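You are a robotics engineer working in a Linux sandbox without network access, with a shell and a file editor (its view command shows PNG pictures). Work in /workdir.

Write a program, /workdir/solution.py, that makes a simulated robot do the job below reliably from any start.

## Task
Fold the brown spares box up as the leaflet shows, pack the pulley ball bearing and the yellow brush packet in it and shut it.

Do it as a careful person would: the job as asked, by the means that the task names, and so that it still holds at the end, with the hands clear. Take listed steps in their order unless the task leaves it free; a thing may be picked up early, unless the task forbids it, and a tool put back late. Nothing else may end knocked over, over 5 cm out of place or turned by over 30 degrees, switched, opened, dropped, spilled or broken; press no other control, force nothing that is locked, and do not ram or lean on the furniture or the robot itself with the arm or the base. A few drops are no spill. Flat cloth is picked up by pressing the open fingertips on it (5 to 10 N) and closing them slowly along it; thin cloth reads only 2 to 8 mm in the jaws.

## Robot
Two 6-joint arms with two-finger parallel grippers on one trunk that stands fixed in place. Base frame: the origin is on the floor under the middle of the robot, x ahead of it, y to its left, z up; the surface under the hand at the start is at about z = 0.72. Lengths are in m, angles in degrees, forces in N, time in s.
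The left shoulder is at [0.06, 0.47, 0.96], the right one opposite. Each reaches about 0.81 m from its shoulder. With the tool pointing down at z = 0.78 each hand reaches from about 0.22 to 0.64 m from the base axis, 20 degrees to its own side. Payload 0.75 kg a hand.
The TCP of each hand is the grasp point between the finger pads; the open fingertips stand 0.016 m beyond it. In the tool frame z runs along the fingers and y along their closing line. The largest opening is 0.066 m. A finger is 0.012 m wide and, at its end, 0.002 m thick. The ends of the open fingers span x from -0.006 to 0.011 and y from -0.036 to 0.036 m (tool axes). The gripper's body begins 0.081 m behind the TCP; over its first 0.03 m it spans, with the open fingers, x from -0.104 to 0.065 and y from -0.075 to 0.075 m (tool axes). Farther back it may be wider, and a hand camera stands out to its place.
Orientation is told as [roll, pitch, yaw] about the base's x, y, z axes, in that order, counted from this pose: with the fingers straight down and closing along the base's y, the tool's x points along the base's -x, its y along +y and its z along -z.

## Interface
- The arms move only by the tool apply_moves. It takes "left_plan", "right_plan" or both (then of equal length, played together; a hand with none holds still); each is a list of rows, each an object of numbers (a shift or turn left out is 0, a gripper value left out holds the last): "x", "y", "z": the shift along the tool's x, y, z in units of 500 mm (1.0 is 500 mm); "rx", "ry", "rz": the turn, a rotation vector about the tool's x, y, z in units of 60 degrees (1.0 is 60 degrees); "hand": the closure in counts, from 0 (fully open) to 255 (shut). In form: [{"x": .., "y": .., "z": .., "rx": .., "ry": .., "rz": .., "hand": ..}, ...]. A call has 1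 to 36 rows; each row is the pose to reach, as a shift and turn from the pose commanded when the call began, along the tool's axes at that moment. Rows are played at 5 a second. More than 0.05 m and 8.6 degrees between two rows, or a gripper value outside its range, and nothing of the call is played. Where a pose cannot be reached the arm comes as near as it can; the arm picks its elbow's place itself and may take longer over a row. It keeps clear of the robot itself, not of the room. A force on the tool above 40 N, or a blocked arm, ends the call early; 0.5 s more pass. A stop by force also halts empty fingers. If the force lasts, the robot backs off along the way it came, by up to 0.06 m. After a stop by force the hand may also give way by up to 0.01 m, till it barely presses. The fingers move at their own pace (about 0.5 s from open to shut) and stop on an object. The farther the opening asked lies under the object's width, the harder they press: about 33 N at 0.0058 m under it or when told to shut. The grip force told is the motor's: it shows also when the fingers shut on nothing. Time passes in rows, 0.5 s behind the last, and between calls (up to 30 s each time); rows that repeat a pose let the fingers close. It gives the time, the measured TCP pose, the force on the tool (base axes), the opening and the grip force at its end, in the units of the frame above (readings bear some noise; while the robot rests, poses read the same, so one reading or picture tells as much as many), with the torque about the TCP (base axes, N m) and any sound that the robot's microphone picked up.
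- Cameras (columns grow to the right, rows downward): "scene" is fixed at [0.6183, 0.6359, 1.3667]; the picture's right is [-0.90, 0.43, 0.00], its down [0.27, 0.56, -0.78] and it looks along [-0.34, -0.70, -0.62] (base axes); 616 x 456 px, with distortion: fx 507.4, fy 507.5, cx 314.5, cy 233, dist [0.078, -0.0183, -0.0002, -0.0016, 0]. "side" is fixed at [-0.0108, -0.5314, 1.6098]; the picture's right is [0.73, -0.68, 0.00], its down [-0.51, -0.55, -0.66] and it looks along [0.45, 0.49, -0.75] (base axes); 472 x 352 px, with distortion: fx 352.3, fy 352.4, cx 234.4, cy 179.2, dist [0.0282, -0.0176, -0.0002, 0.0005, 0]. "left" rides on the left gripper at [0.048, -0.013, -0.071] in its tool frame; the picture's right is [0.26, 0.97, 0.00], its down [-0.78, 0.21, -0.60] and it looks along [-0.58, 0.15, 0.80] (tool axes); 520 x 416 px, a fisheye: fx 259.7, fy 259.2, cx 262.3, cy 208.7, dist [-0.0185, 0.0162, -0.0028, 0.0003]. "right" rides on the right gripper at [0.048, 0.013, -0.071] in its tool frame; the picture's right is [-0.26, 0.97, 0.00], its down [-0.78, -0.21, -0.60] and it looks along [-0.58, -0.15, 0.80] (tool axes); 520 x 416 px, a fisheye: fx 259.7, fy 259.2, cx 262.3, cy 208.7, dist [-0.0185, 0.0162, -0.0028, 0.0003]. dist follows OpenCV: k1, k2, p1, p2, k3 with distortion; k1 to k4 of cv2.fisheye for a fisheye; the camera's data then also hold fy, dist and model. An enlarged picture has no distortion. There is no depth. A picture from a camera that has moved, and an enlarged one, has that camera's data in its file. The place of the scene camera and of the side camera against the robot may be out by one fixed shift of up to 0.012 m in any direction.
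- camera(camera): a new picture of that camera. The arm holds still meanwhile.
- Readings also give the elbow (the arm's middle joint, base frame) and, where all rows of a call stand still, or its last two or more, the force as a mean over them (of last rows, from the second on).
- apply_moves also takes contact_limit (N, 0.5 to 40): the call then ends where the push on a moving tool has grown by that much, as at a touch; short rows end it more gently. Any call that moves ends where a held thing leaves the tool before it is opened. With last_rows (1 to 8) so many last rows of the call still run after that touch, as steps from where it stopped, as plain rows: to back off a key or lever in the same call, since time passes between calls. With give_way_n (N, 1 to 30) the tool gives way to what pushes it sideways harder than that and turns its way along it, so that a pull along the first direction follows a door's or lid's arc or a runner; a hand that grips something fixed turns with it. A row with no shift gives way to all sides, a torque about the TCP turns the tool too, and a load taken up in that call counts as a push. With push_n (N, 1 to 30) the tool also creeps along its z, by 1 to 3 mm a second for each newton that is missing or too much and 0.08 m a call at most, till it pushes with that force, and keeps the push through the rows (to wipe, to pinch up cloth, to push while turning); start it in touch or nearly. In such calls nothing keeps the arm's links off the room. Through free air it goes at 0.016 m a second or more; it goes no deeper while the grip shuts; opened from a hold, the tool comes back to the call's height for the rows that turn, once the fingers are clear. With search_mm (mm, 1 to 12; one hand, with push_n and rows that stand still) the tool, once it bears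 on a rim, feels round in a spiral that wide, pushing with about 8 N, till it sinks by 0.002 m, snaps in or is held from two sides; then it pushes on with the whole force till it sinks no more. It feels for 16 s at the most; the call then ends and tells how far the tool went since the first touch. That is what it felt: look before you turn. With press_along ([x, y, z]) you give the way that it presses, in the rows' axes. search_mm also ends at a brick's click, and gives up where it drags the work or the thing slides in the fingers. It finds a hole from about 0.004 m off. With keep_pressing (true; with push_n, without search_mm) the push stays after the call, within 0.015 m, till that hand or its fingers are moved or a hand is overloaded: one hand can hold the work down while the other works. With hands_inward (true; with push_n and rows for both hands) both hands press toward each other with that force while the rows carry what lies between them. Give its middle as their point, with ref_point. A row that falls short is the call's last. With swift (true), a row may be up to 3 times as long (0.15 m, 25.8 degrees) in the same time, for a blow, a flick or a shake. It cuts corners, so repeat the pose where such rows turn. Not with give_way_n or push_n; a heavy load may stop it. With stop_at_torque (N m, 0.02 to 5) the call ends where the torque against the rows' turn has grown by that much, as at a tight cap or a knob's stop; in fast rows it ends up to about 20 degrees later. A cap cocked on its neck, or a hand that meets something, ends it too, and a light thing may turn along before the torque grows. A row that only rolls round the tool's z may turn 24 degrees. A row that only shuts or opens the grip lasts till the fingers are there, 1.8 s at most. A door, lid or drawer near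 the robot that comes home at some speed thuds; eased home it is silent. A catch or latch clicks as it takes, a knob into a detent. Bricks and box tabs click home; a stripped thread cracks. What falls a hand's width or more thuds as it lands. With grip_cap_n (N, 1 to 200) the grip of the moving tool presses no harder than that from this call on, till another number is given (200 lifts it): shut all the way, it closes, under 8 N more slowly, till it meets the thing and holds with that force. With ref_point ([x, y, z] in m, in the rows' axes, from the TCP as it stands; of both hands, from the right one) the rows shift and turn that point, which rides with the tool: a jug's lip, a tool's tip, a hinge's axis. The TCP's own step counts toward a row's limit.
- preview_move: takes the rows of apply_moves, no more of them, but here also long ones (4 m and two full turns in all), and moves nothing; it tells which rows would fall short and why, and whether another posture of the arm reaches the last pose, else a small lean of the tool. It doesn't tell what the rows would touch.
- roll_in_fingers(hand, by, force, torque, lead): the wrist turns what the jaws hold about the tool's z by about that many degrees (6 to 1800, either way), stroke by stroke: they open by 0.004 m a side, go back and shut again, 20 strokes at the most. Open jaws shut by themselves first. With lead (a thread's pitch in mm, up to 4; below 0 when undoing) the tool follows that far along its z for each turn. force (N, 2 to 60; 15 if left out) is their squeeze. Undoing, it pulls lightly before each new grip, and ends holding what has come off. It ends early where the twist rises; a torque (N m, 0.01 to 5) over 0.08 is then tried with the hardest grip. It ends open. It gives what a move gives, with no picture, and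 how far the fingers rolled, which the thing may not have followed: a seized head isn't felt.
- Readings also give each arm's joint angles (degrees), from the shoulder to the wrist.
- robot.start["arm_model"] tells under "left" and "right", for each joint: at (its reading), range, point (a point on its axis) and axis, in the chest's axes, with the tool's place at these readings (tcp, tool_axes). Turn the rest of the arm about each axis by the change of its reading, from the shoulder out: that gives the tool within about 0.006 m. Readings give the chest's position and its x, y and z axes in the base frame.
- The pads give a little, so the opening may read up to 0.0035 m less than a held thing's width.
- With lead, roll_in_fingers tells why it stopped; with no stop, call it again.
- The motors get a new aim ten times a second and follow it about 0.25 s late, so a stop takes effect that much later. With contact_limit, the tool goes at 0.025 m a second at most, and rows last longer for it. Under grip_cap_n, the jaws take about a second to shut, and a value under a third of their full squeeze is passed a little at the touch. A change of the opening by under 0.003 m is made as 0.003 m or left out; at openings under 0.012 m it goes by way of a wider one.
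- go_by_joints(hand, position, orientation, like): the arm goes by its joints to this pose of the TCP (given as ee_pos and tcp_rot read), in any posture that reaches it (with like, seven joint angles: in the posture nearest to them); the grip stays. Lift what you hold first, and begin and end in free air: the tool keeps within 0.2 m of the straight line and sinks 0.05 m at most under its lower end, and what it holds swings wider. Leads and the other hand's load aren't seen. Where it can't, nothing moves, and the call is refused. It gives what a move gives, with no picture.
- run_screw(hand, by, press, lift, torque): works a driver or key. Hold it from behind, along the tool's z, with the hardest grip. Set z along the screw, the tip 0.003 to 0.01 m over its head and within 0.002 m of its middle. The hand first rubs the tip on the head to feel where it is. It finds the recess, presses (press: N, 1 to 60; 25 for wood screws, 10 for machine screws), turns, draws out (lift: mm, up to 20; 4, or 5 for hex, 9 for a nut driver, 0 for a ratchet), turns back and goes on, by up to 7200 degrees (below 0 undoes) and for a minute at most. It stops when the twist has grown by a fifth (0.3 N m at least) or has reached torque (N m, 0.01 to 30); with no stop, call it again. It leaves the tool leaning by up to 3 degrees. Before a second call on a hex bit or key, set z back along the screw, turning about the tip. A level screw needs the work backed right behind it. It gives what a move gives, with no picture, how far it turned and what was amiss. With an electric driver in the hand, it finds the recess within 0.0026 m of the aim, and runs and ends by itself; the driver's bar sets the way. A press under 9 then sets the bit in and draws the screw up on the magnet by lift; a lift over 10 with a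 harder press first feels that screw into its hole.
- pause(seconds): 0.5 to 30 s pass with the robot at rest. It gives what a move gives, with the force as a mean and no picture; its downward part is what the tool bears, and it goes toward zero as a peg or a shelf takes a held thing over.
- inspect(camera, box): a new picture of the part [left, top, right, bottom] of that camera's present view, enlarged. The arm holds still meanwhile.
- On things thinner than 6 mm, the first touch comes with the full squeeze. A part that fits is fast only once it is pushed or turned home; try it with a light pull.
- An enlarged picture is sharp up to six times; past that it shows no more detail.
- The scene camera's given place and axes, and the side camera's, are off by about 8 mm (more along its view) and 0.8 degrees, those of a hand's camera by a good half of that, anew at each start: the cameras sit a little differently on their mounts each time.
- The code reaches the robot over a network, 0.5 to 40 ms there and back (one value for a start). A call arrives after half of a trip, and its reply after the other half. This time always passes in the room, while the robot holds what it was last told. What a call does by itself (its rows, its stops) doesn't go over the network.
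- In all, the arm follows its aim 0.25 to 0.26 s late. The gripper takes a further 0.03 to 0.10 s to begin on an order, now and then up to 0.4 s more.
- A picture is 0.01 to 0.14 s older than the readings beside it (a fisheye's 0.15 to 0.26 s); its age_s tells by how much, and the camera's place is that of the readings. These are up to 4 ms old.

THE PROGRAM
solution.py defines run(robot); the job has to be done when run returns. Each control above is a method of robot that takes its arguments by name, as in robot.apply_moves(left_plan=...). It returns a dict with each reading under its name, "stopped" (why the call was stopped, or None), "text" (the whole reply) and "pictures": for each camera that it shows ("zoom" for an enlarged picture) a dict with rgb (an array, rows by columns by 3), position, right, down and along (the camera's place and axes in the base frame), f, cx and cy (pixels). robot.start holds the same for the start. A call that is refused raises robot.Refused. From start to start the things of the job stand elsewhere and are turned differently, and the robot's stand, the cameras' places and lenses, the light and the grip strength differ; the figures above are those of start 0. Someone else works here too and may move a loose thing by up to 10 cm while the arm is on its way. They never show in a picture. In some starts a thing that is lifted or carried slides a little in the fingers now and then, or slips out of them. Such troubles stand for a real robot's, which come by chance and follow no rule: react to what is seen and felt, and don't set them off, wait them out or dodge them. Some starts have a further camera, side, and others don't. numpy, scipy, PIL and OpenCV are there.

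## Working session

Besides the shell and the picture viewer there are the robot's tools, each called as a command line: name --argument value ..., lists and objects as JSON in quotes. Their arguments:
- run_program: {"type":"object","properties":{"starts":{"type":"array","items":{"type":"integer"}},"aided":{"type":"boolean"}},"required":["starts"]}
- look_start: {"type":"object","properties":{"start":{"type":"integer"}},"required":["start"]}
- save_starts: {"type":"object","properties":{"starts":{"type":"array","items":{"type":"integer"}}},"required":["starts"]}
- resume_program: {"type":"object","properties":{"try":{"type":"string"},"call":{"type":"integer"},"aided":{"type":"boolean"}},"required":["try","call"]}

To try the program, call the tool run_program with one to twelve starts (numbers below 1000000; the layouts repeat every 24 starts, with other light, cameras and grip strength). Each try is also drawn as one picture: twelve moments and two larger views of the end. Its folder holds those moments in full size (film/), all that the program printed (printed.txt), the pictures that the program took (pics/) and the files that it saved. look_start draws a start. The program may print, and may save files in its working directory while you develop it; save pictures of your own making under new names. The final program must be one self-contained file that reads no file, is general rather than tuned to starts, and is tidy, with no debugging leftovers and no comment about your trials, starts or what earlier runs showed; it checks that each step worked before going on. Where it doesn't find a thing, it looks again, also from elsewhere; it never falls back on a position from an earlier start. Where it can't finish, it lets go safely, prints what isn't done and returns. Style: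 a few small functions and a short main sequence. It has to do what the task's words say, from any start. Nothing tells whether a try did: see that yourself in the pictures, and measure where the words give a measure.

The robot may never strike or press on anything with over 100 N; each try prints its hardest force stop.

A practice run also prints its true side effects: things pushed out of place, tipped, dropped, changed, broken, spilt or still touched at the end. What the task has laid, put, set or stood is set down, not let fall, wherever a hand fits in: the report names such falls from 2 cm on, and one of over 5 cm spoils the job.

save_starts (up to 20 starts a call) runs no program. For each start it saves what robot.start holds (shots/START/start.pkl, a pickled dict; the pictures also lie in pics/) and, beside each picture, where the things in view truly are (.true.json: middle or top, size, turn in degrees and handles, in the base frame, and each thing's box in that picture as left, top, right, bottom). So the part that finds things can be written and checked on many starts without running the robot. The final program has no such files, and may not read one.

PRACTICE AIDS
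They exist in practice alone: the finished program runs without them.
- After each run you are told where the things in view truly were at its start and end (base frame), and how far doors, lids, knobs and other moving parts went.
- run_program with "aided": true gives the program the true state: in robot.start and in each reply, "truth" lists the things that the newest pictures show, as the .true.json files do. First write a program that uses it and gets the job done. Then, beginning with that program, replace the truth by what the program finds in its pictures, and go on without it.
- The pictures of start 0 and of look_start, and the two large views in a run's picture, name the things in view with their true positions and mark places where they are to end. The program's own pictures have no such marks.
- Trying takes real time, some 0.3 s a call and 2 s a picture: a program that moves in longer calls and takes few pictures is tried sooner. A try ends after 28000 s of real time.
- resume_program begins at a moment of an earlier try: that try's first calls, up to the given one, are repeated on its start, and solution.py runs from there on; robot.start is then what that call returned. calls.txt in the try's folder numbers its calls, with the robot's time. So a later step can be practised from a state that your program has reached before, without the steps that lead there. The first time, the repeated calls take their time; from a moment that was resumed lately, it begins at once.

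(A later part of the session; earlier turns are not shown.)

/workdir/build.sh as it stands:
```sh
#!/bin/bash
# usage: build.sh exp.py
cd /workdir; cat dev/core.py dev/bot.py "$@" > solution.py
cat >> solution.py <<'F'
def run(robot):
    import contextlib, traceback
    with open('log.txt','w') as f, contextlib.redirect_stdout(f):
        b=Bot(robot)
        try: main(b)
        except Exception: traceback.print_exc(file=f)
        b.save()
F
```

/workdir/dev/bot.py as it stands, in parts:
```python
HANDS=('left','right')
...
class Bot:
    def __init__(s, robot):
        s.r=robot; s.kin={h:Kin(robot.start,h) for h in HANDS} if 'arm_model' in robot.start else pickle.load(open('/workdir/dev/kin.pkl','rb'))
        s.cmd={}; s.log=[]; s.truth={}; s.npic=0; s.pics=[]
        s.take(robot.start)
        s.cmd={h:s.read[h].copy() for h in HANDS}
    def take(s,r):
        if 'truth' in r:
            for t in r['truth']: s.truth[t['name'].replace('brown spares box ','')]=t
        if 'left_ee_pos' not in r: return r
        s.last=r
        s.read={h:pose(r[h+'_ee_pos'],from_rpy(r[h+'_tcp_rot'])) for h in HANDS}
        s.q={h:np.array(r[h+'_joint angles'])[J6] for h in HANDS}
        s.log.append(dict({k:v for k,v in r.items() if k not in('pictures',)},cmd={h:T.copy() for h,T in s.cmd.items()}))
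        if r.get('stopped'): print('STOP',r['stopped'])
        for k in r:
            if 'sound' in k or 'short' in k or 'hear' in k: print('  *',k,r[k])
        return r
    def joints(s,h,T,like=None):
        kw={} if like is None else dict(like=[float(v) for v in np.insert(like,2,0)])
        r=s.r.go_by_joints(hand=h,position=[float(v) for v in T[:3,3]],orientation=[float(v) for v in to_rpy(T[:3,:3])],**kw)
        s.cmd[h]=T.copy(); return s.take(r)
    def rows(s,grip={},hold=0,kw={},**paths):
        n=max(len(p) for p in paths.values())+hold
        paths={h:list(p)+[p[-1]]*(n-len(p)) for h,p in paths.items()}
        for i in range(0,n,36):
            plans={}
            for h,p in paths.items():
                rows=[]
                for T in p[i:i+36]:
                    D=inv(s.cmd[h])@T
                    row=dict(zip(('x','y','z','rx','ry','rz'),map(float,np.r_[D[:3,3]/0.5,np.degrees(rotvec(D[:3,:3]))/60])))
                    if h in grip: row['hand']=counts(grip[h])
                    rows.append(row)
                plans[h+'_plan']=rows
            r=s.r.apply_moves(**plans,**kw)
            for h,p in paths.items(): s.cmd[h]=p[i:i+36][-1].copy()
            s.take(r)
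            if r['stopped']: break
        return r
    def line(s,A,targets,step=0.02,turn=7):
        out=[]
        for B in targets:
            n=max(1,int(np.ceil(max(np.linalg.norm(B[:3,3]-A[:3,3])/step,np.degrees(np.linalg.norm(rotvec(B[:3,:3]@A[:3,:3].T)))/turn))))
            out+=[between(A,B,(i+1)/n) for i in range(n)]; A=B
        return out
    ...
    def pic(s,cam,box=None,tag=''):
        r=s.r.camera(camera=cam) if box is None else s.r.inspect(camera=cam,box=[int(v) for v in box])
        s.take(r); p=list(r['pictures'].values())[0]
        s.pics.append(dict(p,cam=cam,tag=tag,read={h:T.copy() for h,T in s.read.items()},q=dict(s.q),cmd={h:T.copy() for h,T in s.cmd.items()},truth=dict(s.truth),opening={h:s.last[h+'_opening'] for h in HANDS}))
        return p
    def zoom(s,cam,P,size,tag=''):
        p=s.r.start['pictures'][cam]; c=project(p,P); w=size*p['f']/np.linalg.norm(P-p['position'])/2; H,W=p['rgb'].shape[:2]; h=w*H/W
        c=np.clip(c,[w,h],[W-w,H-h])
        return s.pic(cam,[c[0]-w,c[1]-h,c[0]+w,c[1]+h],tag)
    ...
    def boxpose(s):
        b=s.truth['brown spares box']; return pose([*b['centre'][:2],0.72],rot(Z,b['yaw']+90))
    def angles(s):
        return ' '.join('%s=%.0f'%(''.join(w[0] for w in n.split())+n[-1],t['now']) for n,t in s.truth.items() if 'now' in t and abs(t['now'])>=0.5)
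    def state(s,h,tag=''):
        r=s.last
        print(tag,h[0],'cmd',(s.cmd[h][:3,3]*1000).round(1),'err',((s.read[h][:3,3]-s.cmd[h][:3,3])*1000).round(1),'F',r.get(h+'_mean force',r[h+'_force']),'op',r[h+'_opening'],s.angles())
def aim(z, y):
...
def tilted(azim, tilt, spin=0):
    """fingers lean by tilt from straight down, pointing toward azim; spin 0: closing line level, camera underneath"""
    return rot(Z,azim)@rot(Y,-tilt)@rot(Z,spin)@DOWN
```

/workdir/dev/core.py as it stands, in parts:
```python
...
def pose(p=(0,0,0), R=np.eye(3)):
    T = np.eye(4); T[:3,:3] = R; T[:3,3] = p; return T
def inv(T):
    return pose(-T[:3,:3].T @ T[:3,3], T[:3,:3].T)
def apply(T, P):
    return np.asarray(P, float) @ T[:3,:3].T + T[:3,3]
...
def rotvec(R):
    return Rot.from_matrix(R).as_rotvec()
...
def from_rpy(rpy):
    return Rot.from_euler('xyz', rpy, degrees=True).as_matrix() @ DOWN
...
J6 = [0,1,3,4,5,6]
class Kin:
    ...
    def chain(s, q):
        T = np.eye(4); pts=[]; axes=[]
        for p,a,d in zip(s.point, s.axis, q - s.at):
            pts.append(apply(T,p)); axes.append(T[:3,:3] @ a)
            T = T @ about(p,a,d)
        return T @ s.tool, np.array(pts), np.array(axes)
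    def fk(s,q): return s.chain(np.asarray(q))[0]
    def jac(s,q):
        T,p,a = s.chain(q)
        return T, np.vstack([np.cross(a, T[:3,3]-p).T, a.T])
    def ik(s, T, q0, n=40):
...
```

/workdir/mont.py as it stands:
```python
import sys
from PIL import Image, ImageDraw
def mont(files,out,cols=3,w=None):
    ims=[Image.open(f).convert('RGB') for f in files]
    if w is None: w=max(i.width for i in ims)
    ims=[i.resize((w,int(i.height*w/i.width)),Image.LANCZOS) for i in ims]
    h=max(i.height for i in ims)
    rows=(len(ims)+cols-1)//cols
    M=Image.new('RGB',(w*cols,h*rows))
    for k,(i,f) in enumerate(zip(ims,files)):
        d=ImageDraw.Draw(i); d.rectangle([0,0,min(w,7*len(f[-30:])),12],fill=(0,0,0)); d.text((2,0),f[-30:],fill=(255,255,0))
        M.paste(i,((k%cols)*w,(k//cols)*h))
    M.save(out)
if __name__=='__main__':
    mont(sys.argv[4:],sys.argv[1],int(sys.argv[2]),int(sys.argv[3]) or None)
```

View /tmp/m.png

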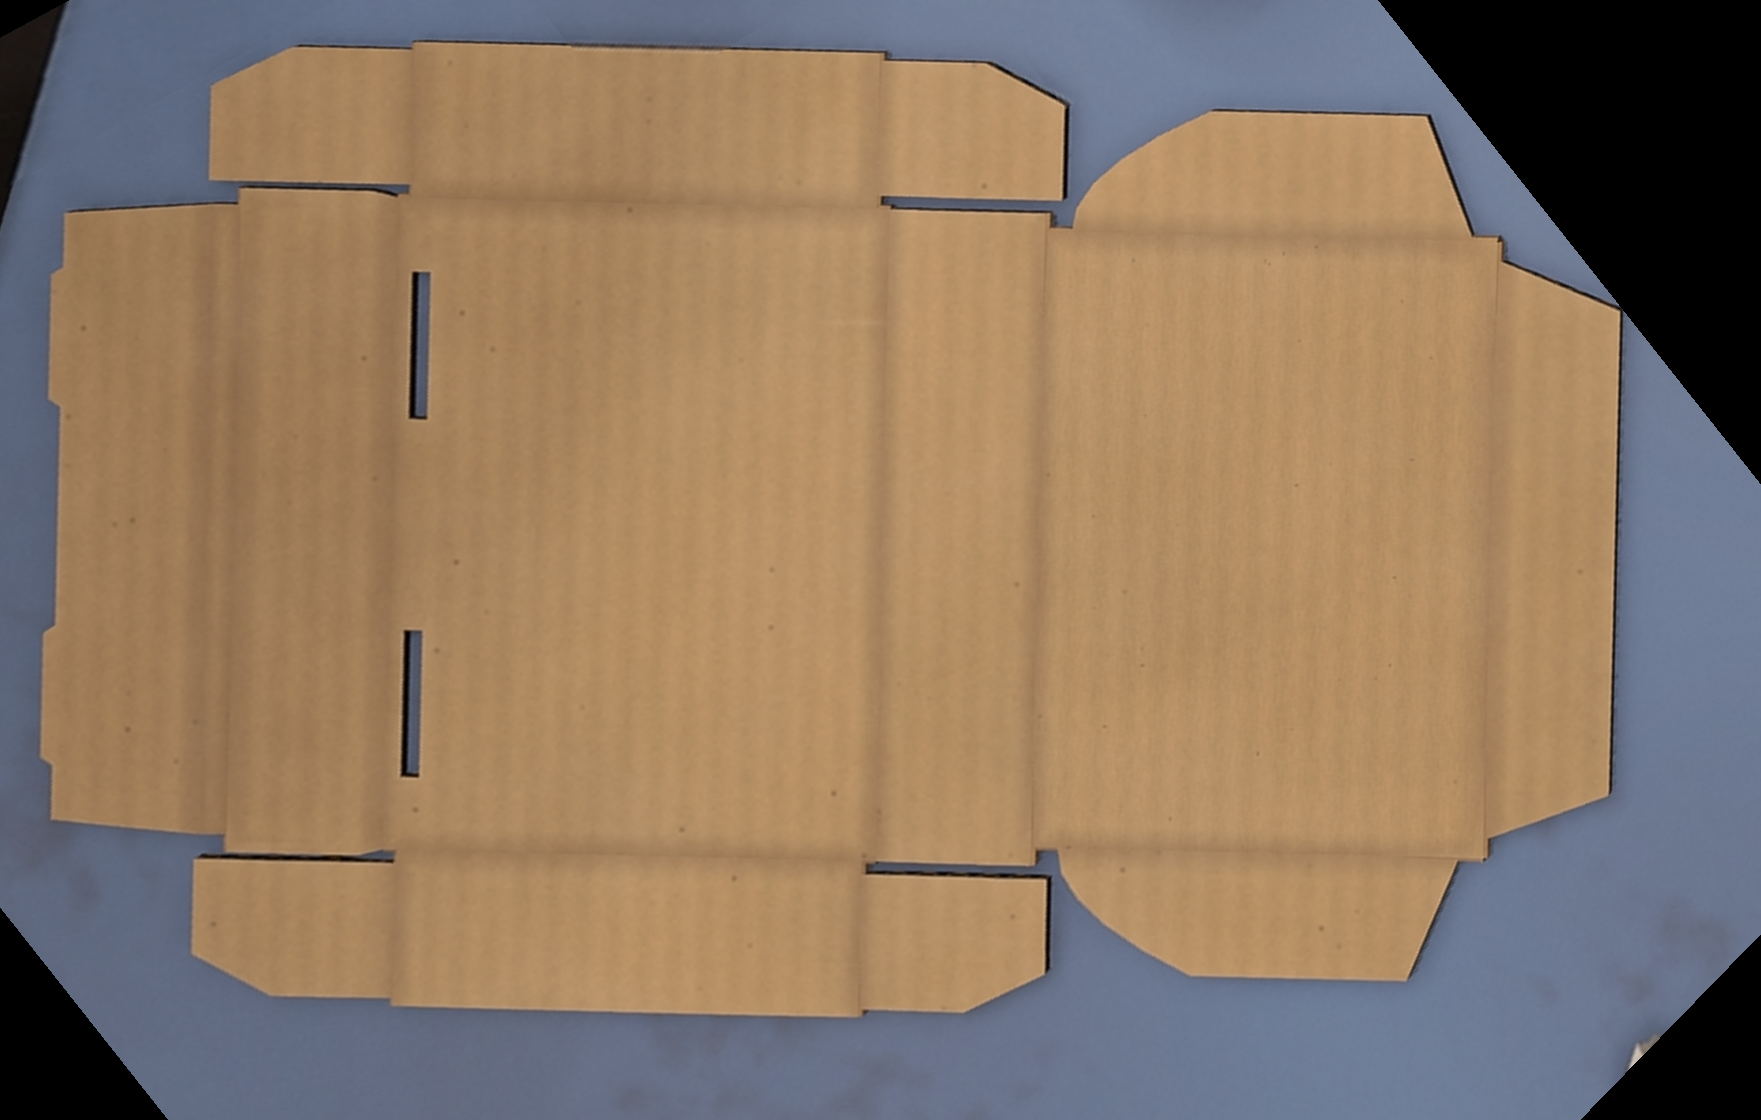

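```bash
cd /workdir; cat > /tmp/a.py <<'E'
import numpy as np
from scipy.optimize import least_squares
C={'side_f':((413,42),(391,1005)),'fe_root':((413,49),(391,998)),'fe_ch':((296,46),(270,994)),'fe_tipo':((212,86),(192,953)),'fe_tipi':((210,179),(194,858)),'fe_rooti':((410,185),(394,862)),
'fw':((240,188),(225,851)),'wt':((240,203),(225,835)),'iw':((65,212),(51,819)),'tab1':((63,268),(52,765)),'tab2':((51,274),(41,757)),'tab3':((49,398),(43,634)),'tab4':((60,406),(55,626)),
'side_b':((884,53),(861,1015)),'be_root':((884,61),(862,1009)),'be_ch':((986,63),(965,1012)),'be_tipo':((1065,105),(1045,973)),'be_tipi':((1063,199),(1047,879)),'be_rooti':((881,196),(865,875)),
'bw':((1049,213),(1033,864)),'lid0':((1049,228),(1034,850)),'w0':((1073,228),(1058,851)),'w1':((1077,207),(1062,872)),'w2':((1093,184),(1078,896)),'w3':((1122,159),(1104,921)),'w4':((1163,134),(1143,948)),'w5':((1213,111),(1190,975)),'w6':((1427,117),(1407,980)),'w7':((1471,236),(1455,860)),
'lid1':((1498,238),(1484,859)),'fl0':((1499,260),(1485,838)),'fl1':((1620,311),(1609,794)),'s0':((413,272),(402,776)),'s1':((430,272),(419,776)),'s2':((427,418),(422,631)),'s3':((410,418),(405,631))}
A=np.array([c[0] for c in C.values()],float);B=np.array([c[1] for c in C.values()],float)
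def H(x,P):
    P=(P-[640,530])*[.25,-.25]; M=np.eye(3)+np.r_[x[:6],x[6:8]/1000,0].reshape(3,3); Q=np.c_[P,np.ones(len(P))]@M.T; return Q[:,:2]/Q[:,2:]
k=list(C)
def f(x):
    a,b=H(x,A),H(x,B); m=(a+b*[1,-1])/2
    g=lambda n:m[k.index(n)]
    return np.r_[(a-b*[1,-1]).ravel(),g('fw')[0]+100.6,g('bw')[0]-100.6,g('lid1')[0]-213.5,g('side_f')[0]+g('side_b')[0],g('side_f')[1]-120.6,g('side_b')[1]-120.6,g('lid1')[1]-g('lid0')[1]]
r=least_squares(f,np.zeros(8)); print(r.x.round(4),r.fun[-7:].round(2))
m=(H(r.x,A)+H(r.x,B)*[1,-1])/2
print('; '.join('%s %.1f %.1f'%(n,*p) for n,p in zip(k,m)))
E
python /tmp/a.py
```

```text
[-0.0047 -0.0234  0.6213  0.0235  0.0018 -0.1552 -0.0211  0.0025] [-0.02  0.07 -0.05  0.   -0.1   0.08  0.06]
side_f -58.6 120.5; fe_root -58.6 118.8; fe_ch -88.1 118.6; fe_tipo -108.2 108.4; fe_tipi -108.2 84.9; fe_rooti -58.6 84.7; fw -100.6 82.9; wt -100.6 79.0; iw -143.8 75.8; tab1 -144.0 62.1; tab2 -146.8 60.3; tab3 -146.8 29.5; tab4 -144.0 27.5; side_b 58.6 120.7; be_root 58.7 118.9; be_ch 84.3 119.1; be_tipo 104.2 109.0; be_tipi 104.2 85.4; be_rooti 58.7 85.2; bw 100.7 81.7; lid0 100.8 78.1; w0 106.8 78.2; w1 107.8 83.5; w2 111.8 89.4; w3 118.7 95.7; w4 128.7 102.3; w5 140.8 108.6; w6 194.9 108.6; w7 206.4 78.5; lid1 213.4 78.2; fl0 213.7 72.7; fl1 244.5 60.8; s0 -57.2 63.1; s1 -53.0 63.1; s2 -53.0 26.7; s3 -57.2 26.7
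```

```bash
cd /workdir; cat > /tmp/a.py <<'E'
import sys; sys.path.insert(0,'/workdir/dev')
from core import *
np.set_printoptions(suppress=True,linewidth=200)
D=pickle.load(open('runs/005_start3/data.pkl','rb'))
K={h:Kin(D['start'],h) for h in('left','right')}
for h in K:
    E=[];TAU=[];G=[];DQ=[];prev=None
    for L in D['log'][1:]:
        if L['stopped']: break
        if h not in L['cmd'] or h+'_mean force' not in L: continue
        q=np.array(L[h+'_joint angles'])[J6]; qc,e=K[h].ik(L['cmd'][h],q)
        q,_=K[h].ik(pose(L[h+'_ee_pos'],from_rpy(L[h+'_tcp_rot'])),q)
        if prev is not None and np.abs(qc-prev).max()>0.01:
            T,J=K[h].jac(q); _,p,a=K[h].chain(q)
            E.append(q-qc); TAU.append(J.T@np.r_[L[h+'_mean force'],L[h+'_moment']]); DQ.append(qc-prev)
            pts=[p[2],p[4],T[:3,3]]
            G.append([[np.cross(c-p[j],-Z)@a[j] for c in pts] for j in range(6)])
        prev=qc
    E,TAU,G,DQ=map(np.array,(E,TAU,G,DQ))
    for j in range(6):
        cols={0:[],1:[0,1,2],2:[1,2],3:[2],4:[2],5:[]}[j]
        A=np.c_[TAU[:,j],G[:,j][:,cols]]
        c=np.linalg.lstsq(A,E[:,j],rcond=None)[0]
        m=np.abs(DQ[:,j])>3
        fr=-(E[:,j]-A[:,1:]@c[1:])[m]*np.sign(DQ[m,j])
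        print(h,j,c.round(3),'res',(E[:,j]-A@c).std().round(3),'fric',np.percentile(fr,[10,50,90]).round(2))
E
python /tmp/a.py
```

```text
left 0 [0.079] res 0.081 fric [-0.06  0.1   0.17]
left 1 [  0.198 -10.692   4.775   1.662] res 0.461 fric [0.02 0.26 1.14]
left 2 [ 0.163  1.672 -0.618] res 0.308 fric [-0.51  0.4   1.06]
left 3 [ 0.711 -3.171] res 0.144 fric [-0.07  0.12  0.31]
left 4 [0.026 5.444] res 0.391 fric [-0.41 -0.07  0.32]
left 5 [0.365] res 0.16 fric [-0.12  0.11  0.29]
right 0 [0.022] res 0.127 fric [-0.05  0.1   0.2 ]
right 1 [  0.123 -11.987   8.621  -1.31 ] res 0.562 fric [0.18 0.32 0.91]
right 2 [ 0.095  3.596 -1.662] res 0.253 fric [-0.11  0.28  0.6 ]
right 3 [0.199 3.369] res 0.182 fric [-0.09  0.07  0.27]
right 4 [-0.05   1.789] res 0.174 fric [-0.1   0.12  0.29]
right 5 [-0.995] res 0.209 fric [-0.11  0.17  0.32]
```

```bash
cd /workdir; sed -i "s/L\[h+'_mean force'\],L/L[h+'_force'],L/" /tmp/a.py; python /tmp/a.py
```

```text
left 0 [0.073] res 0.081 fric [-0.06  0.1   0.17]
left 1 [  0.192 -11.071   4.511   1.986] res 0.481 fric [-0.03  0.2   1.19]
left 2 [ 0.152  1.224 -0.288] res 0.311 fric [-0.52  0.41  1.08]
left 3 [ 0.552 -2.646] res 0.148 fric [-0.05  0.11  0.3 ]
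left 4 [0.009 5.845] res 0.393 fric [-0.43 -0.07  0.34]
left 5 [0.365] res 0.16 fric [-0.12  0.11  0.29]
right 0 [0.041] res 0.124 fric [-0.05  0.1   0.2 ]
right 1 [  0.166 -12.44    7.307   0.08 ] res 0.555 fric [0.17 0.34 0.95]
right 2 [ 0.094  3.408 -1.494] res 0.258 fric [-0.11  0.28  0.6 ]
right 3 [0.136 3.442] res 0.184 fric [-0.09  0.06  0.27]
right 4 [-0.052  1.788] res 0.172 fric [-0.1   0.12  0.29]
right 5 [-0.996] res 0.209 fric [-0.11  0.17  0.32]
```

```bash
cd /workdir; cat >> /tmp/a.py <<'E'
    if h=='left':
        for e,t,d,g in zip(E,TAU,DQ,G): print(np.c_[d,e,t][[1,2,4]].round(2).ravel(),g[1].round(2))
E
python /tmp/a.py | sed -n '7,45p'
```

```text
[ 17.98   0.61   0.13  -0.4    0.64   3.06 -36.11   0.26   1.87] [0.26 0.5  0.6 ]
[ -5.89   1.85   2.68 -11.49   1.41   1.28  46.75  -0.56  -0.29] [0.25 0.53 0.52]
[ -6.36   2.03   0.36  10.78  -0.04  -4.12 -18.54   0.24  -3.03] [0.23 0.5  0.55]
[ 18.02   0.62   3.43 -34.     0.68   5.99  14.63  -0.02   4.5 ] [0.28 0.57 0.63]
[ 0.9   0.5  -1.64  7.57  0.21 -0.38 -8.36  0.2   0.46] [0.28 0.57 0.62]
[-13.02   0.55   0.01  40.7    0.58   2.92 -19.1   -0.06   1.62] [0.24 0.46 0.52]
[-12.05   1.95   3.66  -2.95   0.92   2.53   4.42  -0.08   0.19] [0.2  0.46 0.54]
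[ -2.26   2.01   1.8    2.12  -0.02  -2.09 -20.72   0.38  -1.26] [0.2  0.46 0.58]
[ 19.07   0.58   1.74 -36.38   0.78   4.69  42.36  -0.11   3.5 ] [0.26 0.55 0.6 ]
[ 15.47   0.38   2.51 -24.48   1.55   4.74  -8.15  -0.65   4.3 ] [0.29 0.59 0.69]
[-26.2    1.68   2.92  47.71   1.03   2.46  -6.37  -0.24   0.43] [0.23 0.5  0.57]
[  0.56   0.6    0.73  -1.23   1.11   2.99 -15.28   0.29   1.78] [0.22 0.5  0.61]
[ 8.61  0.43  0.76  7.78  0.76  3.78 10.64 -0.01  2.23] [0.25 0.49 0.52]
[ -8.03   2.03   1.16  10.54  -0.04  -2.93 -17.88  -0.26  -2.02] [0.23 0.45 0.52]
[ 24.36   0.63   2.95 -54.35   0.81   5.37  33.46   0.11   4.2 ] [0.29 0.58 0.64]
[-68.31   1.44   0.02  80.5   -0.56  -2.7    5.15   0.13  -1.98] [0.02 0.3  0.3 ]
[ 53.27   0.39   0.91 -41.17   0.64   3.83 -31.29   0.37   2.15] [0.26 0.5  0.56]
[ 1.88  0.45 -0.54 -0.11  0.58  2.57 -1.75  0.62  1.92] [0.26 0.5  0.56]
[ 0.36  0.43  0.05 -0.04  0.6   2.94 -0.32  0.63  2.01] [0.26 0.5  0.56]
[ 0.36  0.18 -1.38 -0.05  0.6   2.64 -0.32  0.68  2.18] [0.26 0.5  0.56]
[ 0.37 -0.03 -2.74 -0.05  0.44  2.22 -0.31  0.73  2.25] [0.26 0.5  0.56]
[ 0.37 -0.25 -3.92 -0.06  0.2   1.63 -0.31  0.99  2.16] [0.26 0.5  0.56]
[ 0.37 -0.52 -5.41 -0.06  0.18  1.22 -0.31  0.86  2.3 ] [0.26 0.5  0.57]
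[ 0.38 -0.78 -7.38 -0.07  0.11  0.07 -0.3   0.91  2.02] [0.26 0.5  0.57]
[ 0.38 -0.86 -8.45 -0.08 -0.28 -1.59 -0.3   0.69  1.17] [0.27 0.5  0.57]
[ 0.38 -1.18 -9.06 -0.08 -0.24 -0.44 -0.3   0.78  2.06] [0.27 0.5  0.57]
[  0.38  -1.53 -10.1   -0.09  -0.14  -1.04  -0.29   0.71   1.87] [0.27 0.5  0.57]
[  0.39  -1.77 -11.62  -0.09  -0.24  -1.34  -0.29   0.66   2.08] [0.27 0.5  0.57]
[  0.39  -2.1  -12.26  -0.1   -0.18  -1.15  -0.28   0.7    2.29] [0.27 0.5  0.58]
[  0.39  -2.43 -13.37  -0.11  -0.09  -1.83  -0.28   0.55   2.04] [0.27 0.5  0.58]
right 0 [0.041] res 0.124 fric [-0.05  0.1   0.2 ]
right 1 [  0.166 -12.44    7.307   0.08 ] res 0.555 fric [0.17 0.34 0.95]
right 2 [ 0.094  3.408 -1.494] res 0.258 fric [-0.11  0.28  0.6 ]
right 3 [0.136 3.442] res 0.184 fric [-0.09  0.06  0.27]
right 4 [-0.052  1.788] res 0.172 fric [-0.1   0.12  0.29]
right 5 [-0.996] res 0.209 fric [-0.11  0.17  0.32]
```

```bash
cd /workdir; python - <<'E'
s=open('dev/bot.py').read()
s=s.replace("""        s.cmd={h:s.read[h].copy() for h in HANDS}
""","""        s.cmd={h:s.read[h].copy() for h in HANDS}
        s.goal={h:s.read[h].copy() for h in HANDS}; s.qg=dict(s.q); s.sgn={h:np.zeros(6) for h in HANDS}
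    FR=np.array([0.1,0.7,0.42,0.15,0.22,0.18])
    def sag(s,h,q):
        T,p,a=s.kin[h].chain(q); arm=lambda j,c: np.cross(c-p[j],-Z)@a[j]
        return np.array([0,2.3*arm(1,p[4]),1.85*arm(2,p[4]),0,0,0])
    def ff(s,h,path):
        out=[]
        for T in path:
            q,e=s.kin[h].ik(T,s.qg[h])
            if e>2e-3: print('UNREACH',h,T[:3,3].round(3),q.round(0),round(e,4))
            s.sgn[h]=np.clip(s.sgn[h]+(q-s.qg[h])/0.12,-1,1); s.qg[h]=q
            out.append(s.kin[h].fk(q-s.sag(h,q)+s.FR*s.sgn[h]))
        s.goal[h]=path[-1].copy()
        return out
    def go(s,step=0.02,turn=5.5,grip={},hold=0,kw={},**tg):
        r=s.rows(grip=grip,hold=hold,kw=kw,**{h:s.ff(h,s.line(s.goal[h],T if isinstance(T,list) else [T],step,turn)) for h,T in tg.items()})
        if r['stopped']:
            for h in tg: s.cmd[h]=s.read[h].copy(); s.goal[h]=s.read[h].copy(); s.qg[h]=s.q[h]
        return r
""")
s=s.replace("s.cmd[h]=T.copy(); return s.take(r)","s.cmd[h]=T.copy(); s.goal[h]=T.copy(); s.take(r); s.qg[h]=s.q[h]; return r")
s=s.replace("cmd={h:T.copy() for h,T in s.cmd.items()}))\n        if r","cmd={h:T.copy() for h,T in s.cmd.items()},qg=dict(getattr(s,'qg',{})),sgn=dict(getattr(s,'sgn',{}))))\n        if r")
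s=s.replace("""'cmd',(s.cmd[h][:3,3]*1000).round(1),'err',((s.read[h][:3,3]-s.cmd[h][:3,3])*1000).round(1),'F',r.get(h+'_mean force',r[h+'_force']),'op',r[h+'_opening'],s.angles())""",
"""'err',(s.B[:3,:3].T@(s.read[h][:3,3]-s.goal[h][:3,3])*1000).round(1),'F',(s.B[:3,:3].T@r[h+'_force']).round(0),'op',r[h+'_opening'],s.angles(),'box',(apply(inv(s.B),s.truth['brown spares box']['centre'])*1000).round(0),round(s.truth['brown spares box']['yaw']+90-np.degrees(rotvec(s.B[:3,:3])[2])))""")
s+='''
def at(B,tip,R,side=0,opening=0.066):
    """TCP pose that puts a fingertip (side=+-1: that finger; 0: both shut) at tip, in mm in frame B"""
    return B@pose(np.asarray(tip)/1000-R@[0.002,side*opening/2,0.016],R)
np.set_printoptions(suppress=True,linewidth=200)
'''
open('dev/bot.py','w').write(s)
E
cat > dev/e3.py <<'E'
def main(b):
    B=b.B=b.boxpose()
    b.joints('left',pose([0.36,0.2,0.9],tilted(-20,0)))
    b.joints('right',pose([0.33,-0.2,0.9],tilted(30,0)))
    Rh=tilted(60,30)
    Rw=tilted(-90,45,90)     # tool y along push direction
    side=-1 if (Rw@Y)[2]>0 else 1
    b.go(right=at(B,[0,0,30],Rh),left=at(B,[0,140,30],Rw,side),grip={'right':0},hold=2)
    b.state('right'); b.state('left'); print(b.q)
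    b.go(right=at(B,[0,0,-7],Rh),step=0.008); b.state('right')
    for z in (10,4,0,-4):
        b.go(left=at(B,[0,135,z],Rw,side),step=0.005); b.state('left',z)
    b.zoom('scene',apply(B,[0,0.1,0.02]),0.2); b.pic('left')
    for v in (128,122,118,114,110,105):
        b.go(left=at(B,[0,v,-3],Rw,side),step=0.004); b.state('left',v)
    b.zoom('scene',apply(B,[0,0.1,0.02]),0.2); b.pic('left')
    for v,z in ((105,3),(105,8),(105,14),(100,20),(90,25),(80,25)):
        b.go(left=at(B,[0,v,z],Rw,side),step=0.004); b.pic('left'); b.state('left',(v,z))
    b.zoom('scene',apply(B,[0,0.1,0.02]),0.2)
E
./build.sh dev/e3.py
```

```text
(no output)
```

run_program --starts '[10]' --aided true

```text
start 10: the program ran to its end; ended at 28 s after 31 calls; force stops 8, the hardest at 55 N; side effects: none; picture: runs/007_start10/film.png
truly, at the start (base frame, m): brown spares box middle [0.331, -0.001, 0.721], turned -60.0 degrees; pulley ball bearing middle [0.319, 0.263, 0.731], turned -98.0 degrees; brown spares box inside top [0.333, -0.001, 0.723], turned -60.0 degrees; yellow brush packet middle [0.407, -0.241, 0.731], turned 50.0 degrees; brown spares box left back ear middle [0.351, 0.126, 0.721], turned to 0.0 degrees (shut 90.0, open 0.0); brown spares box right front ear middle [0.31, -0.13, 0.721], turned to -0.0 degrees (shut 90.0, open 0.0); brown spares box left side middle [0.281, 0.086, 0.721], turned to 0.0 degrees (shut 90.0, open 0.0); brown spares box right side middle [0.382, -0.089, 0.721], turned to 0.0 degrees (shut 90.0, open 0.0); brown spares box left lid wing middle [0.424, 0.157, 0.721], turned to 0.0 degrees (shut 90.0, open 0.0); brown spares box back wall middle [0.402, 0.039, 0.721], turned to -0.0 degrees (shut 90.0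, open 0.0); brown spares box right back ear middle [0.451, -0.049, 0.721], turned to 0.0 degrees (shut 90.0, open 0.0); brown spares box left front ear middle [0.21, 0.045, 0.721], turned to -0.0 degrees (shut 90.0, open 0.0); brown spares box lid middle [0.468, 0.077, 0.721], turned to -0.0 degrees (shut 90.0, open 0.0); brown spares box front wall middle [0.261, -0.042, 0.721], turned to -0.0 degrees (shut 90.0, open 0.0); brown spares box wall top middle [0.241, -0.053, 0.721], turned to -0.0 degrees (shut 90.0, open 0.0); brown spares box inner wall middle [0.221, -0.065, 0.721], turned to 0.0 degrees (shut 90.0, open 0.0)
truly, at the end (base frame, m): brown spares box middle [0.343, -0.008, 0.722], turned -57.0 degrees; pulley ball bearing middle [0.319, 0.263, 0.731], turned -98.0 degrees; brown spares box inside top [0.344, -0.007, 0.723], turned -57.0 degrees; yellow brush packet middle [0.407, -0.241, 0.731], turned 50.0 degrees; brown spares box left side middle [0.287, 0.077, 0.722], turned to 0.0 degrees (shut 90.0, open 0.0); brown spares box left front ear middle [0.219, 0.031, 0.722], turned to 0.0 degrees (shut 90.0, open 0.0); brown spares box front wall middle [0.275, -0.053, 0.722], turned to 0.0 degrees (shut 90.0, open 0.0); brown spares box back wall middle [0.411, 0.037, 0.722], turned to -0.0 degrees (shut 90.0, open 0.0); brown spares box wall top middle [0.256, -0.065, 0.722], turned to -0.0 degrees (shut 90.0, open 0.0); brown spares box right side middle [0.399, -0.092, 0.722], turned to 0.2 degrees (shut 90.0, open 0.0); brown spares box left back ear middle [0.355, 0.12, 0.722], turned to 0.2 degrees (shut 90.0, open 0.0); brown spares box inner wall middle [0.237, -0.078, 0.722], turned to -0.0 degrees (shut 90.0, open 0.0); brown spares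 box right front ear middle [0.33, -0.138, 0.722], turned to -0.0 degrees (shut 90.0, open 0.0); brown spares box right back ear middle [0.466, -0.048, 0.722], turned to 0.1 degrees (shut 90.0, open 0.0); brown spares box lid middle [0.474, 0.078, 0.722], turned to 0.0 degrees (shut 90.0, open 0.0); brown spares box left lid wing middle [0.426, 0.156, 0.722], turned to -0.0 degrees (shut 90.0, open 0.0)
truly, parts that move: brown spares box left back ear turns from 90 (shut) to 0 (open) degrees: 0 at the start, 0 to 0.2 on the way, 0.2 at the end; brown spares box right front ear turns from 90 (shut) to 0 (open) degrees: -0 at the start, -0 to -0 on the way, -0 at the end; brown spares box left side turns from 90 (shut) to 0 (open) degrees: 0 at the start, 0 to 0.1 on the way, 0 at the end; brown spares box right side turns from 90 (shut) to 0 (open) degrees: 0 at the start, 0 to 0.2 on the way, 0.2 at the end; brown spares box left lid wing turns from 90 (shut) to 0 (open) degrees: 0 at the start, 0 to 0 on the way, -0 at the end; brown spares box back wall turns from 90 (shut) to 0 (open) degrees: -0 at the start, -0 to 0.1 on the way, -0 at the end; brown spares box right back ear turns from 90 (shut) to 0 (open) degrees: 0 at the start, 0 to 0.1 on the way, 0.1 at the end; brown spares box left front ear turns from 90 (shut) to 0 (open) degrees: -0 at the start, -0 to -0 on the way, 0 at the end
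```

```bash
cd /workdir; d=$(ls -d runs/*|tail -1); cat $d/log.txt; python mont.py /tmp/m.png 3 560 $(ls $d/pics/*zoom.png) $(ls $d/pics/*left.png | sed -n '2p;3p;7p')
```

```text
UNREACH left [0.269 0.111 0.785] [ 60.  24. 137. 175.  26. -90.] 0.0176
 r err [ 0.5 -0.4 -1.3] F [-9. -4.  5.] op 0.0  box [0. 0. 1.] 0
 l err [-1.4 -0.1 -0.3] F [ 3. -0.  8.] op 0.0659  box [0. 0. 1.] 0
{'left': array([ 59. ,  24.1, 136.9, 175. ,  26. , -89.1]), 'right': array([ 53.2,  40.7,  94.3,  42. ,  26.3, -71.9])}
 r err [ 4.8  3.5 12.9] F [-11.  -6.  20.] op 0.0  box [5. 3. 1.] 0
UNREACH left [0.269 0.11  0.781] [ 60.  25. 137. 175.  27. -90.] 0.0177
UNREACH left [0.27  0.109 0.777] [ 60.  26. 136. 175.  27. -90.] 0.0178
UNREACH left [0.27  0.108 0.773] [ 60.  27. 136. 175.  28. -90.] 0.0179
UNREACH left [0.271 0.107 0.769] [ 60.  28. 136. 175.  29. -90.] 0.018
UNREACH left [0.271 0.107 0.765] [ 60.  29. 135. 175.  29. -90.] 0.0181
10 l err [ 3.1 -3.2  1.9] F [4. 1. 8.] op 0.0659  box [6. 3. 1.] 0
UNREACH left [0.271 0.107 0.762] [ 60.  29. 135. 175.  30. -90.] 0.0181
UNREACH left [0.271 0.107 0.759] [ 60.  30. 135. 175.  30. -90.] 0.0182
4 l err [ 3.6 -3.2  5.7] F [ 6.  9. 23.] op 0.0658  box [6. 3. 1.] 0
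UNREACH left [0.271 0.107 0.755] [ 60.  31. 135. 175.  31. -90.] 0.0183
STOP stopped in row 1 (left hand): the force on the tool passed its limit at 43 N (the readings are from after the stop) (hand on the robot's body); the commanded pose is now the measured one
0 l err [0. 0. 0.] F [1. 4. 2.] op 0.0654  box [6. 3. 1.] 0
UNREACH left [0.274 0.106 0.76 ] [ 59.  30. 135. 175.  31. -88.] 0.0084
UNREACH left [0.273 0.106 0.755] [ 59.  31. 135. 175.  31. -89.] 0.0135
UNREACH left [0.271 0.107 0.751] [ 60.  32. 135. 175.  31. -90.] 0.0184
STOP stopped in row 3 (left hand): the force on the tool passed its limit at 45 N (the readings are from after the stop) (hand on the robot's body); the commanded pose is now the measured one
-4 l err [0. 0. 0.] F [-1.  5.  2.] op 0.0653  box [6. 3. 1.] 0
UNREACH left [0.276 0.104 0.761] [ 59.  30. 134. 175.  31. -89.] 0.0068
UNREACH left [0.276 0.103 0.758] [ 59.  31. 134. 175.  31. -89.] 0.0106
UNREACH left [0.275 0.101 0.755] [ 59.  31. 134. 175.  30. -90.] 0.0145
UNREACH left [0.275 0.1   0.752] [ 60.  32. 133. 175.  30. -90.] 0.0183
STOP stopped in row 4 (left hand): the force on the tool passed its limit at 51 N (the readings are from after the stop) (hand on the robot's body); the commanded pose is now the measured one
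128 l err [0. 0. 0.] F [1. 3. 6.] op 0.0658  box [6. 3. 1.] 0
UNREACH left [0.277 0.101 0.761] [ 59.  30. 134. 175.  30. -89.] 0.006
UNREACH left [0.277 0.099 0.758] [ 59.  31. 133. 175.  30. -89.] 0.0101
UNREACH left [0.277 0.097 0.755] [ 59.  32. 133. 175.  30. -90.] 0.0141
UNREACH left [0.278 0.095 0.752] [ 60.  32. 132. 175.  29. -90.] 0.0181
STOP stopped in row 4 (left hand): the force on the tool passed its limit at 55 N (the readings are from after the stop) (hand on the robot's body); the commanded pose is now the measured one
122 l err [0. 0. 0.] F [1. 4. 6.] op 0.0658  box [6. 3. 1.] 0
UNREACH left [0.277 0.101 0.762] [ 59.  30. 134. 175.  30. -89.] 0.004
UNREACH left [0.278 0.098 0.759] [ 59.  31. 133. 175.  29. -89.] 0.0075
UNREACH left [0.279 0.096 0.757] [ 59.  31. 132. 175.  29. -89.] 0.0111
UNREACH left [0.279 0.094 0.754] [ 60.  32. 132. 175.  29. -90.] 0.0146
UNREACH left [0.28  0.092 0.752] [ 60.  33. 131. 175.  29. -90.] 0.0181
STOP stopped in row 4 (left hand): the force on the tool passed its limit at 45 N (the readings are from after the stop) (hand on the robot's body); the commanded pose is now the measured one
118 l err [0. 0. 0.] F [1. 3. 6.] op 0.0658  box [6. 3. 1.] 0
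UNREACH left [0.278 0.099 0.762] [ 59.  30. 133. 175.  29. -89.] 0.0021
UNREACH left [0.279 0.097 0.759] [ 59.  31. 133. 175.  29. -89.] 0.0061
UNREACH left [0.28  0.094 0.757] [ 59.  31. 132. 175.  28. -89.] 0.0101
UNREACH left [0.281 0.091 0.754] [ 60.  32. 131. 175.  28. -90.] 0.014
UNREACH left [0.282 0.088 0.752] [ 60.  33. 130. 175.  28. -90.] 0.018
STOP stopped in row 4 (left hand): the force on the tool passed its limit at 55 N (the readings are from after the stop); the commanded pose is now the measured one
114 l err [0. 0. 0.] F [ 0. -1.  2.] op 0.0659  box [6. 3. 1.] 0
UNREACH left [0.278 0.099 0.763] [ 59.  30. 133. 175.  28. -89.] 0.0047
UNREACH left [0.279 0.096 0.761] [ 59.  31. 132. 175.  28. -90.] 0.0074
UNREACH left [0.28  0.093 0.758] [ 59.  31. 132. 175.  28. -90.] 0.01
UNREACH left [0.282 0.09  0.756] [ 59.  32. 131. 175.  28. -90.] 0.0127
UNREACH left [0.283 0.088 0.754] [ 60.  32. 130. 175.  28. -90.] 0.0153
UNREACH left [0.284 0.085 0.752] [ 60.  33. 129. 175.  27. -90.] 0.0179
STOP stopped in row 5 (left hand): the force on the tool passed its limit at 54 N (the readings are from after the stop); the commanded pose is now the measured one
110 l err [0. 0. 0.] F [1. 2. 5.] op 0.0659  box [6. 3. 1.] 0
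UNREACH left [0.279 0.093 0.762] [ 59.  30. 132. 175.  28. -90.] 0.0052
UNREACH left [0.281 0.091 0.76 ] [ 59.  31. 131. 175.  27. -90.] 0.0077
UNREACH left [0.282 0.088 0.758] [ 59.  32. 131. 175.  27. -90.] 0.0103
UNREACH left [0.283 0.086 0.756] [ 60.  32. 130. 175.  27. -90.] 0.0128
UNREACH left [0.285 0.083 0.754] [ 60.  33. 129. 175.  27. -90.] 0.0153
UNREACH left [0.286 0.081 0.752] [ 60.  33. 128. 175.  27. -90.] 0.0178
STOP stopped in row 4 (left hand): the force on the tool passed its limit at 49 N (the readings are from after the stop); the commanded pose is now the measured one
105 l err [0. 0. 0.] F [0. 2. 6.] op 0.0659  box [6. 3. 1.] 0
UNREACH left [0.28  0.092 0.763] [ 59.  30. 132. 175.  27. -90.] 0.0049
UNREACH left [0.281 0.089 0.762] [ 59.  31. 131. 175.  27. -90.] 0.0081
UNREACH left [0.283 0.086 0.76 ] [ 59.  31. 130. 175.  26. -90.] 0.0113
UNREACH left [0.285 0.083 0.759] [ 60.  32. 129. 175.  26. -90.] 0.0144
UNREACH left [0.286 0.081 0.758] [ 60.  32. 129. 175.  26. -90.] 0.0177
(105, 3) l err [-9.4 -5.1  7.2] F [-0.  5.  8.] op 0.0654  box [  7. -12.   1.] 3
UNREACH left [0.286 0.081 0.76 ] [ 60.  32. 129. 175.  25. -90.] 0.0176
UNREACH left [0.286 0.081 0.763] [ 60.  31. 129. 175.  25. -90.] 0.0175
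(105, 8) l err [-9.1 -3.2  4.3] F [ 1. -6. -9.] op 0.0659  box [  7. -12.   2.] 3
UNREACH left [0.286 0.081 0.766] [ 60.  31. 129. 175.  25. -90.] 0.0175
UNREACH left [0.286 0.081 0.769] [ 60.  30. 129. 175.  24. -90.] 0.0174
(105, 14) l err [-8.7 -1.1  3.4] F [ 1. -6. -9.] op 0.0659  box [  7. -12.   2.] 3
UNREACH left [0.287 0.078 0.772] [ 60.  30. 129. 175.  23. -90.] 0.0173
UNREACH left [0.289 0.076 0.775] [ 60.  29. 128. 175.  22. -90.] 0.0171
(100, 20) l err [-8.3 -1.7  3.5] F [-1.  2. -8.] op 0.0659  box [  7. -12.   2.] 3
UNREACH left [0.29  0.073 0.776] [ 60.  29. 127. 175.  22. -90.] 0.017
UNREACH left [0.292 0.07  0.778] [ 60.  29. 127. 175.  21. -90.] 0.0169
UNREACH left [0.294 0.068 0.78 ] [ 60.  29. 126. 175.  20. -90.] 0.0168
(90, 25) l err [-6.7 -1.5  4.7] F [ 1.  3. -8.] op 0.0659  box [  7. -12.   2.] 3
UNREACH left [0.295 0.065 0.78 ] [ 60.  29. 125. 175.  20. -90.] 0.0168
UNREACH left [0.297 0.062 0.78 ] [ 60.  30. 125. 175.  19. -90.] 0.0167
UNREACH left [0.299 0.059 0.78 ] [ 60.  30. 124. 175.  19. -90.] 0.0166
(80, 25) l err [-8.  -1.2  4.1] F [-1.  9.  4.] op 0.0659  box [  7. -12.   2.] 3
```

View /tmp/m.png

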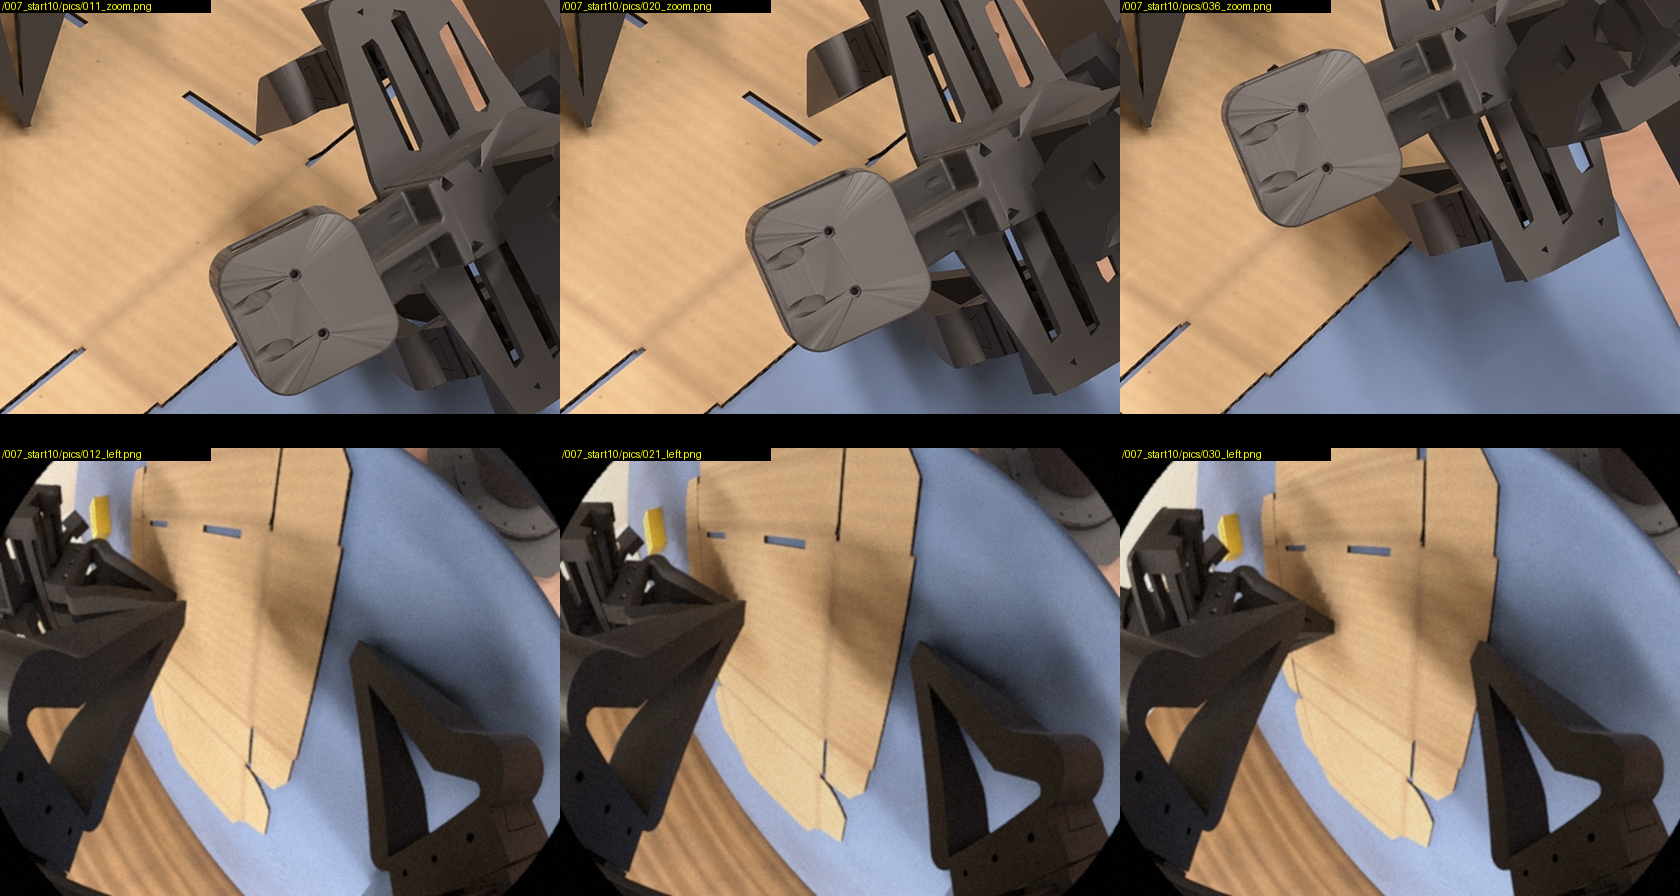

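```bash
cd /workdir; python - <<'E'
s=open('dev/bot.py').read()
s=s.replace("if e>2e-3: print('UNREACH',h,T[:3,3].round(3),q.round(0),round(e,4))","if e>4e-3: raise Exception('UNREACH %s %s %s %s'%(h,T[:3,3].round(3),q.round(0),round(e,4)))")
s=s.replace("    def rows(s,","""    def postures(s,h,T):
        out=[]
        for q4 in (0,90,-90):
            for q5 in (45,-45):
                for q6 in (0,120,-120):
                    q,e=s.kin[h].ik(T,[50,35,85,q4,q5,q6],60)
                    if e<1e-3 and not any(np.abs(q-o).max()<3 for o in out): out.append(q)
        return sorted(out,key=lambda q:max(abs(q[3]),abs(q[5]))+0.3*abs(q[3]))
    def jgo(s,grip={},rate=5.0,**tg):
        paths={}
        for h,T in tg.items():
            q=s.postures(h,T)[0] if np.ndim(T)==2 else T
            print('jgo',h,q.round(0))
            q0=s.qg[h]; n=1
            while True:
                Q=[q0+(q-q0)*i/n for i in range(n+1)]; P=[s.kin[h].fk(x) for x in Q]
                if all(np.linalg.norm(a[:3,3]-b[:3,3])<0.03 and np.degrees(np.linalg.norm(rotvec(a[:3,:3].T@b[:3,:3])))<rate for a,b in zip(P,P[1:])) and np.abs(q-q0).max()/n<10: break
                n+=1+n//8
            s.sgn[h]=np.clip(s.sgn[h]+(q-q0)/0.12,-1,1); s.qg[h]=q; s.goal[h]=P[-1]
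            paths[h]=[s.kin[h].fk(x-s.sag(h,x)+s.FR*s.sgn[h]) for x in Q[1:]]
        return s.rows(grip=grip,**paths)
    def rows(s,""",1)
open('dev/bot.py','w').write(s)
E
cat > dev/e3.py <<'E'
def main(b):
    B=b.B=b.boxpose()
    b.joints('left',pose([0.40,0.25,0.95],tilted(0,0)))
    b.joints('right',pose([0.38,-0.15,0.95],tilted(0,0)))
    Rh=tilted(0,50,0)
    b.jgo(right=at(B,[150,0,50],Rh),grip={'right':0})
    b.go(right=at(B,[150,0,-5],Rh),step=0.008); b.state('right')
    for tilt,op in((45,0.066),(20,0.066),(58,0.066),(45,0.0),(0,0.066)):
        print('=====',tilt,op)
        Rw=tilted(180,tilt,-90)     # tool y along push direction
        side=-1 if (Rw@Y)@[1,0,1]<0 else 1
        side=-side*-1 if False else (1 if (Rw@Y)@[1,0,-1]>0 else -1)
        f=lambda u,z: at(B,[u,0,z],Rw,side,op)
        b.jgo(left=f(262,40),grip={'left':op})
        for z in (5,-4):
            b.go(left=f(260,z),step=0.006); b.state('left',z)
        for u in (248,243,238,232):
            b.go(left=f(u,-3),step=0.004); b.state('left',u)
        b.pic('left')
        for u,z in ((232,3),(232,7),(234,11)):
            b.go(left=f(u,z),step=0.003); b.state('left',(u,z))
        b.pic('left'); b.state('left')
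        b.go(left=[f(262,11),f(262,40)])
        b.state('left')
E
./build.sh dev/e3.py
```

```text
(no output)
```

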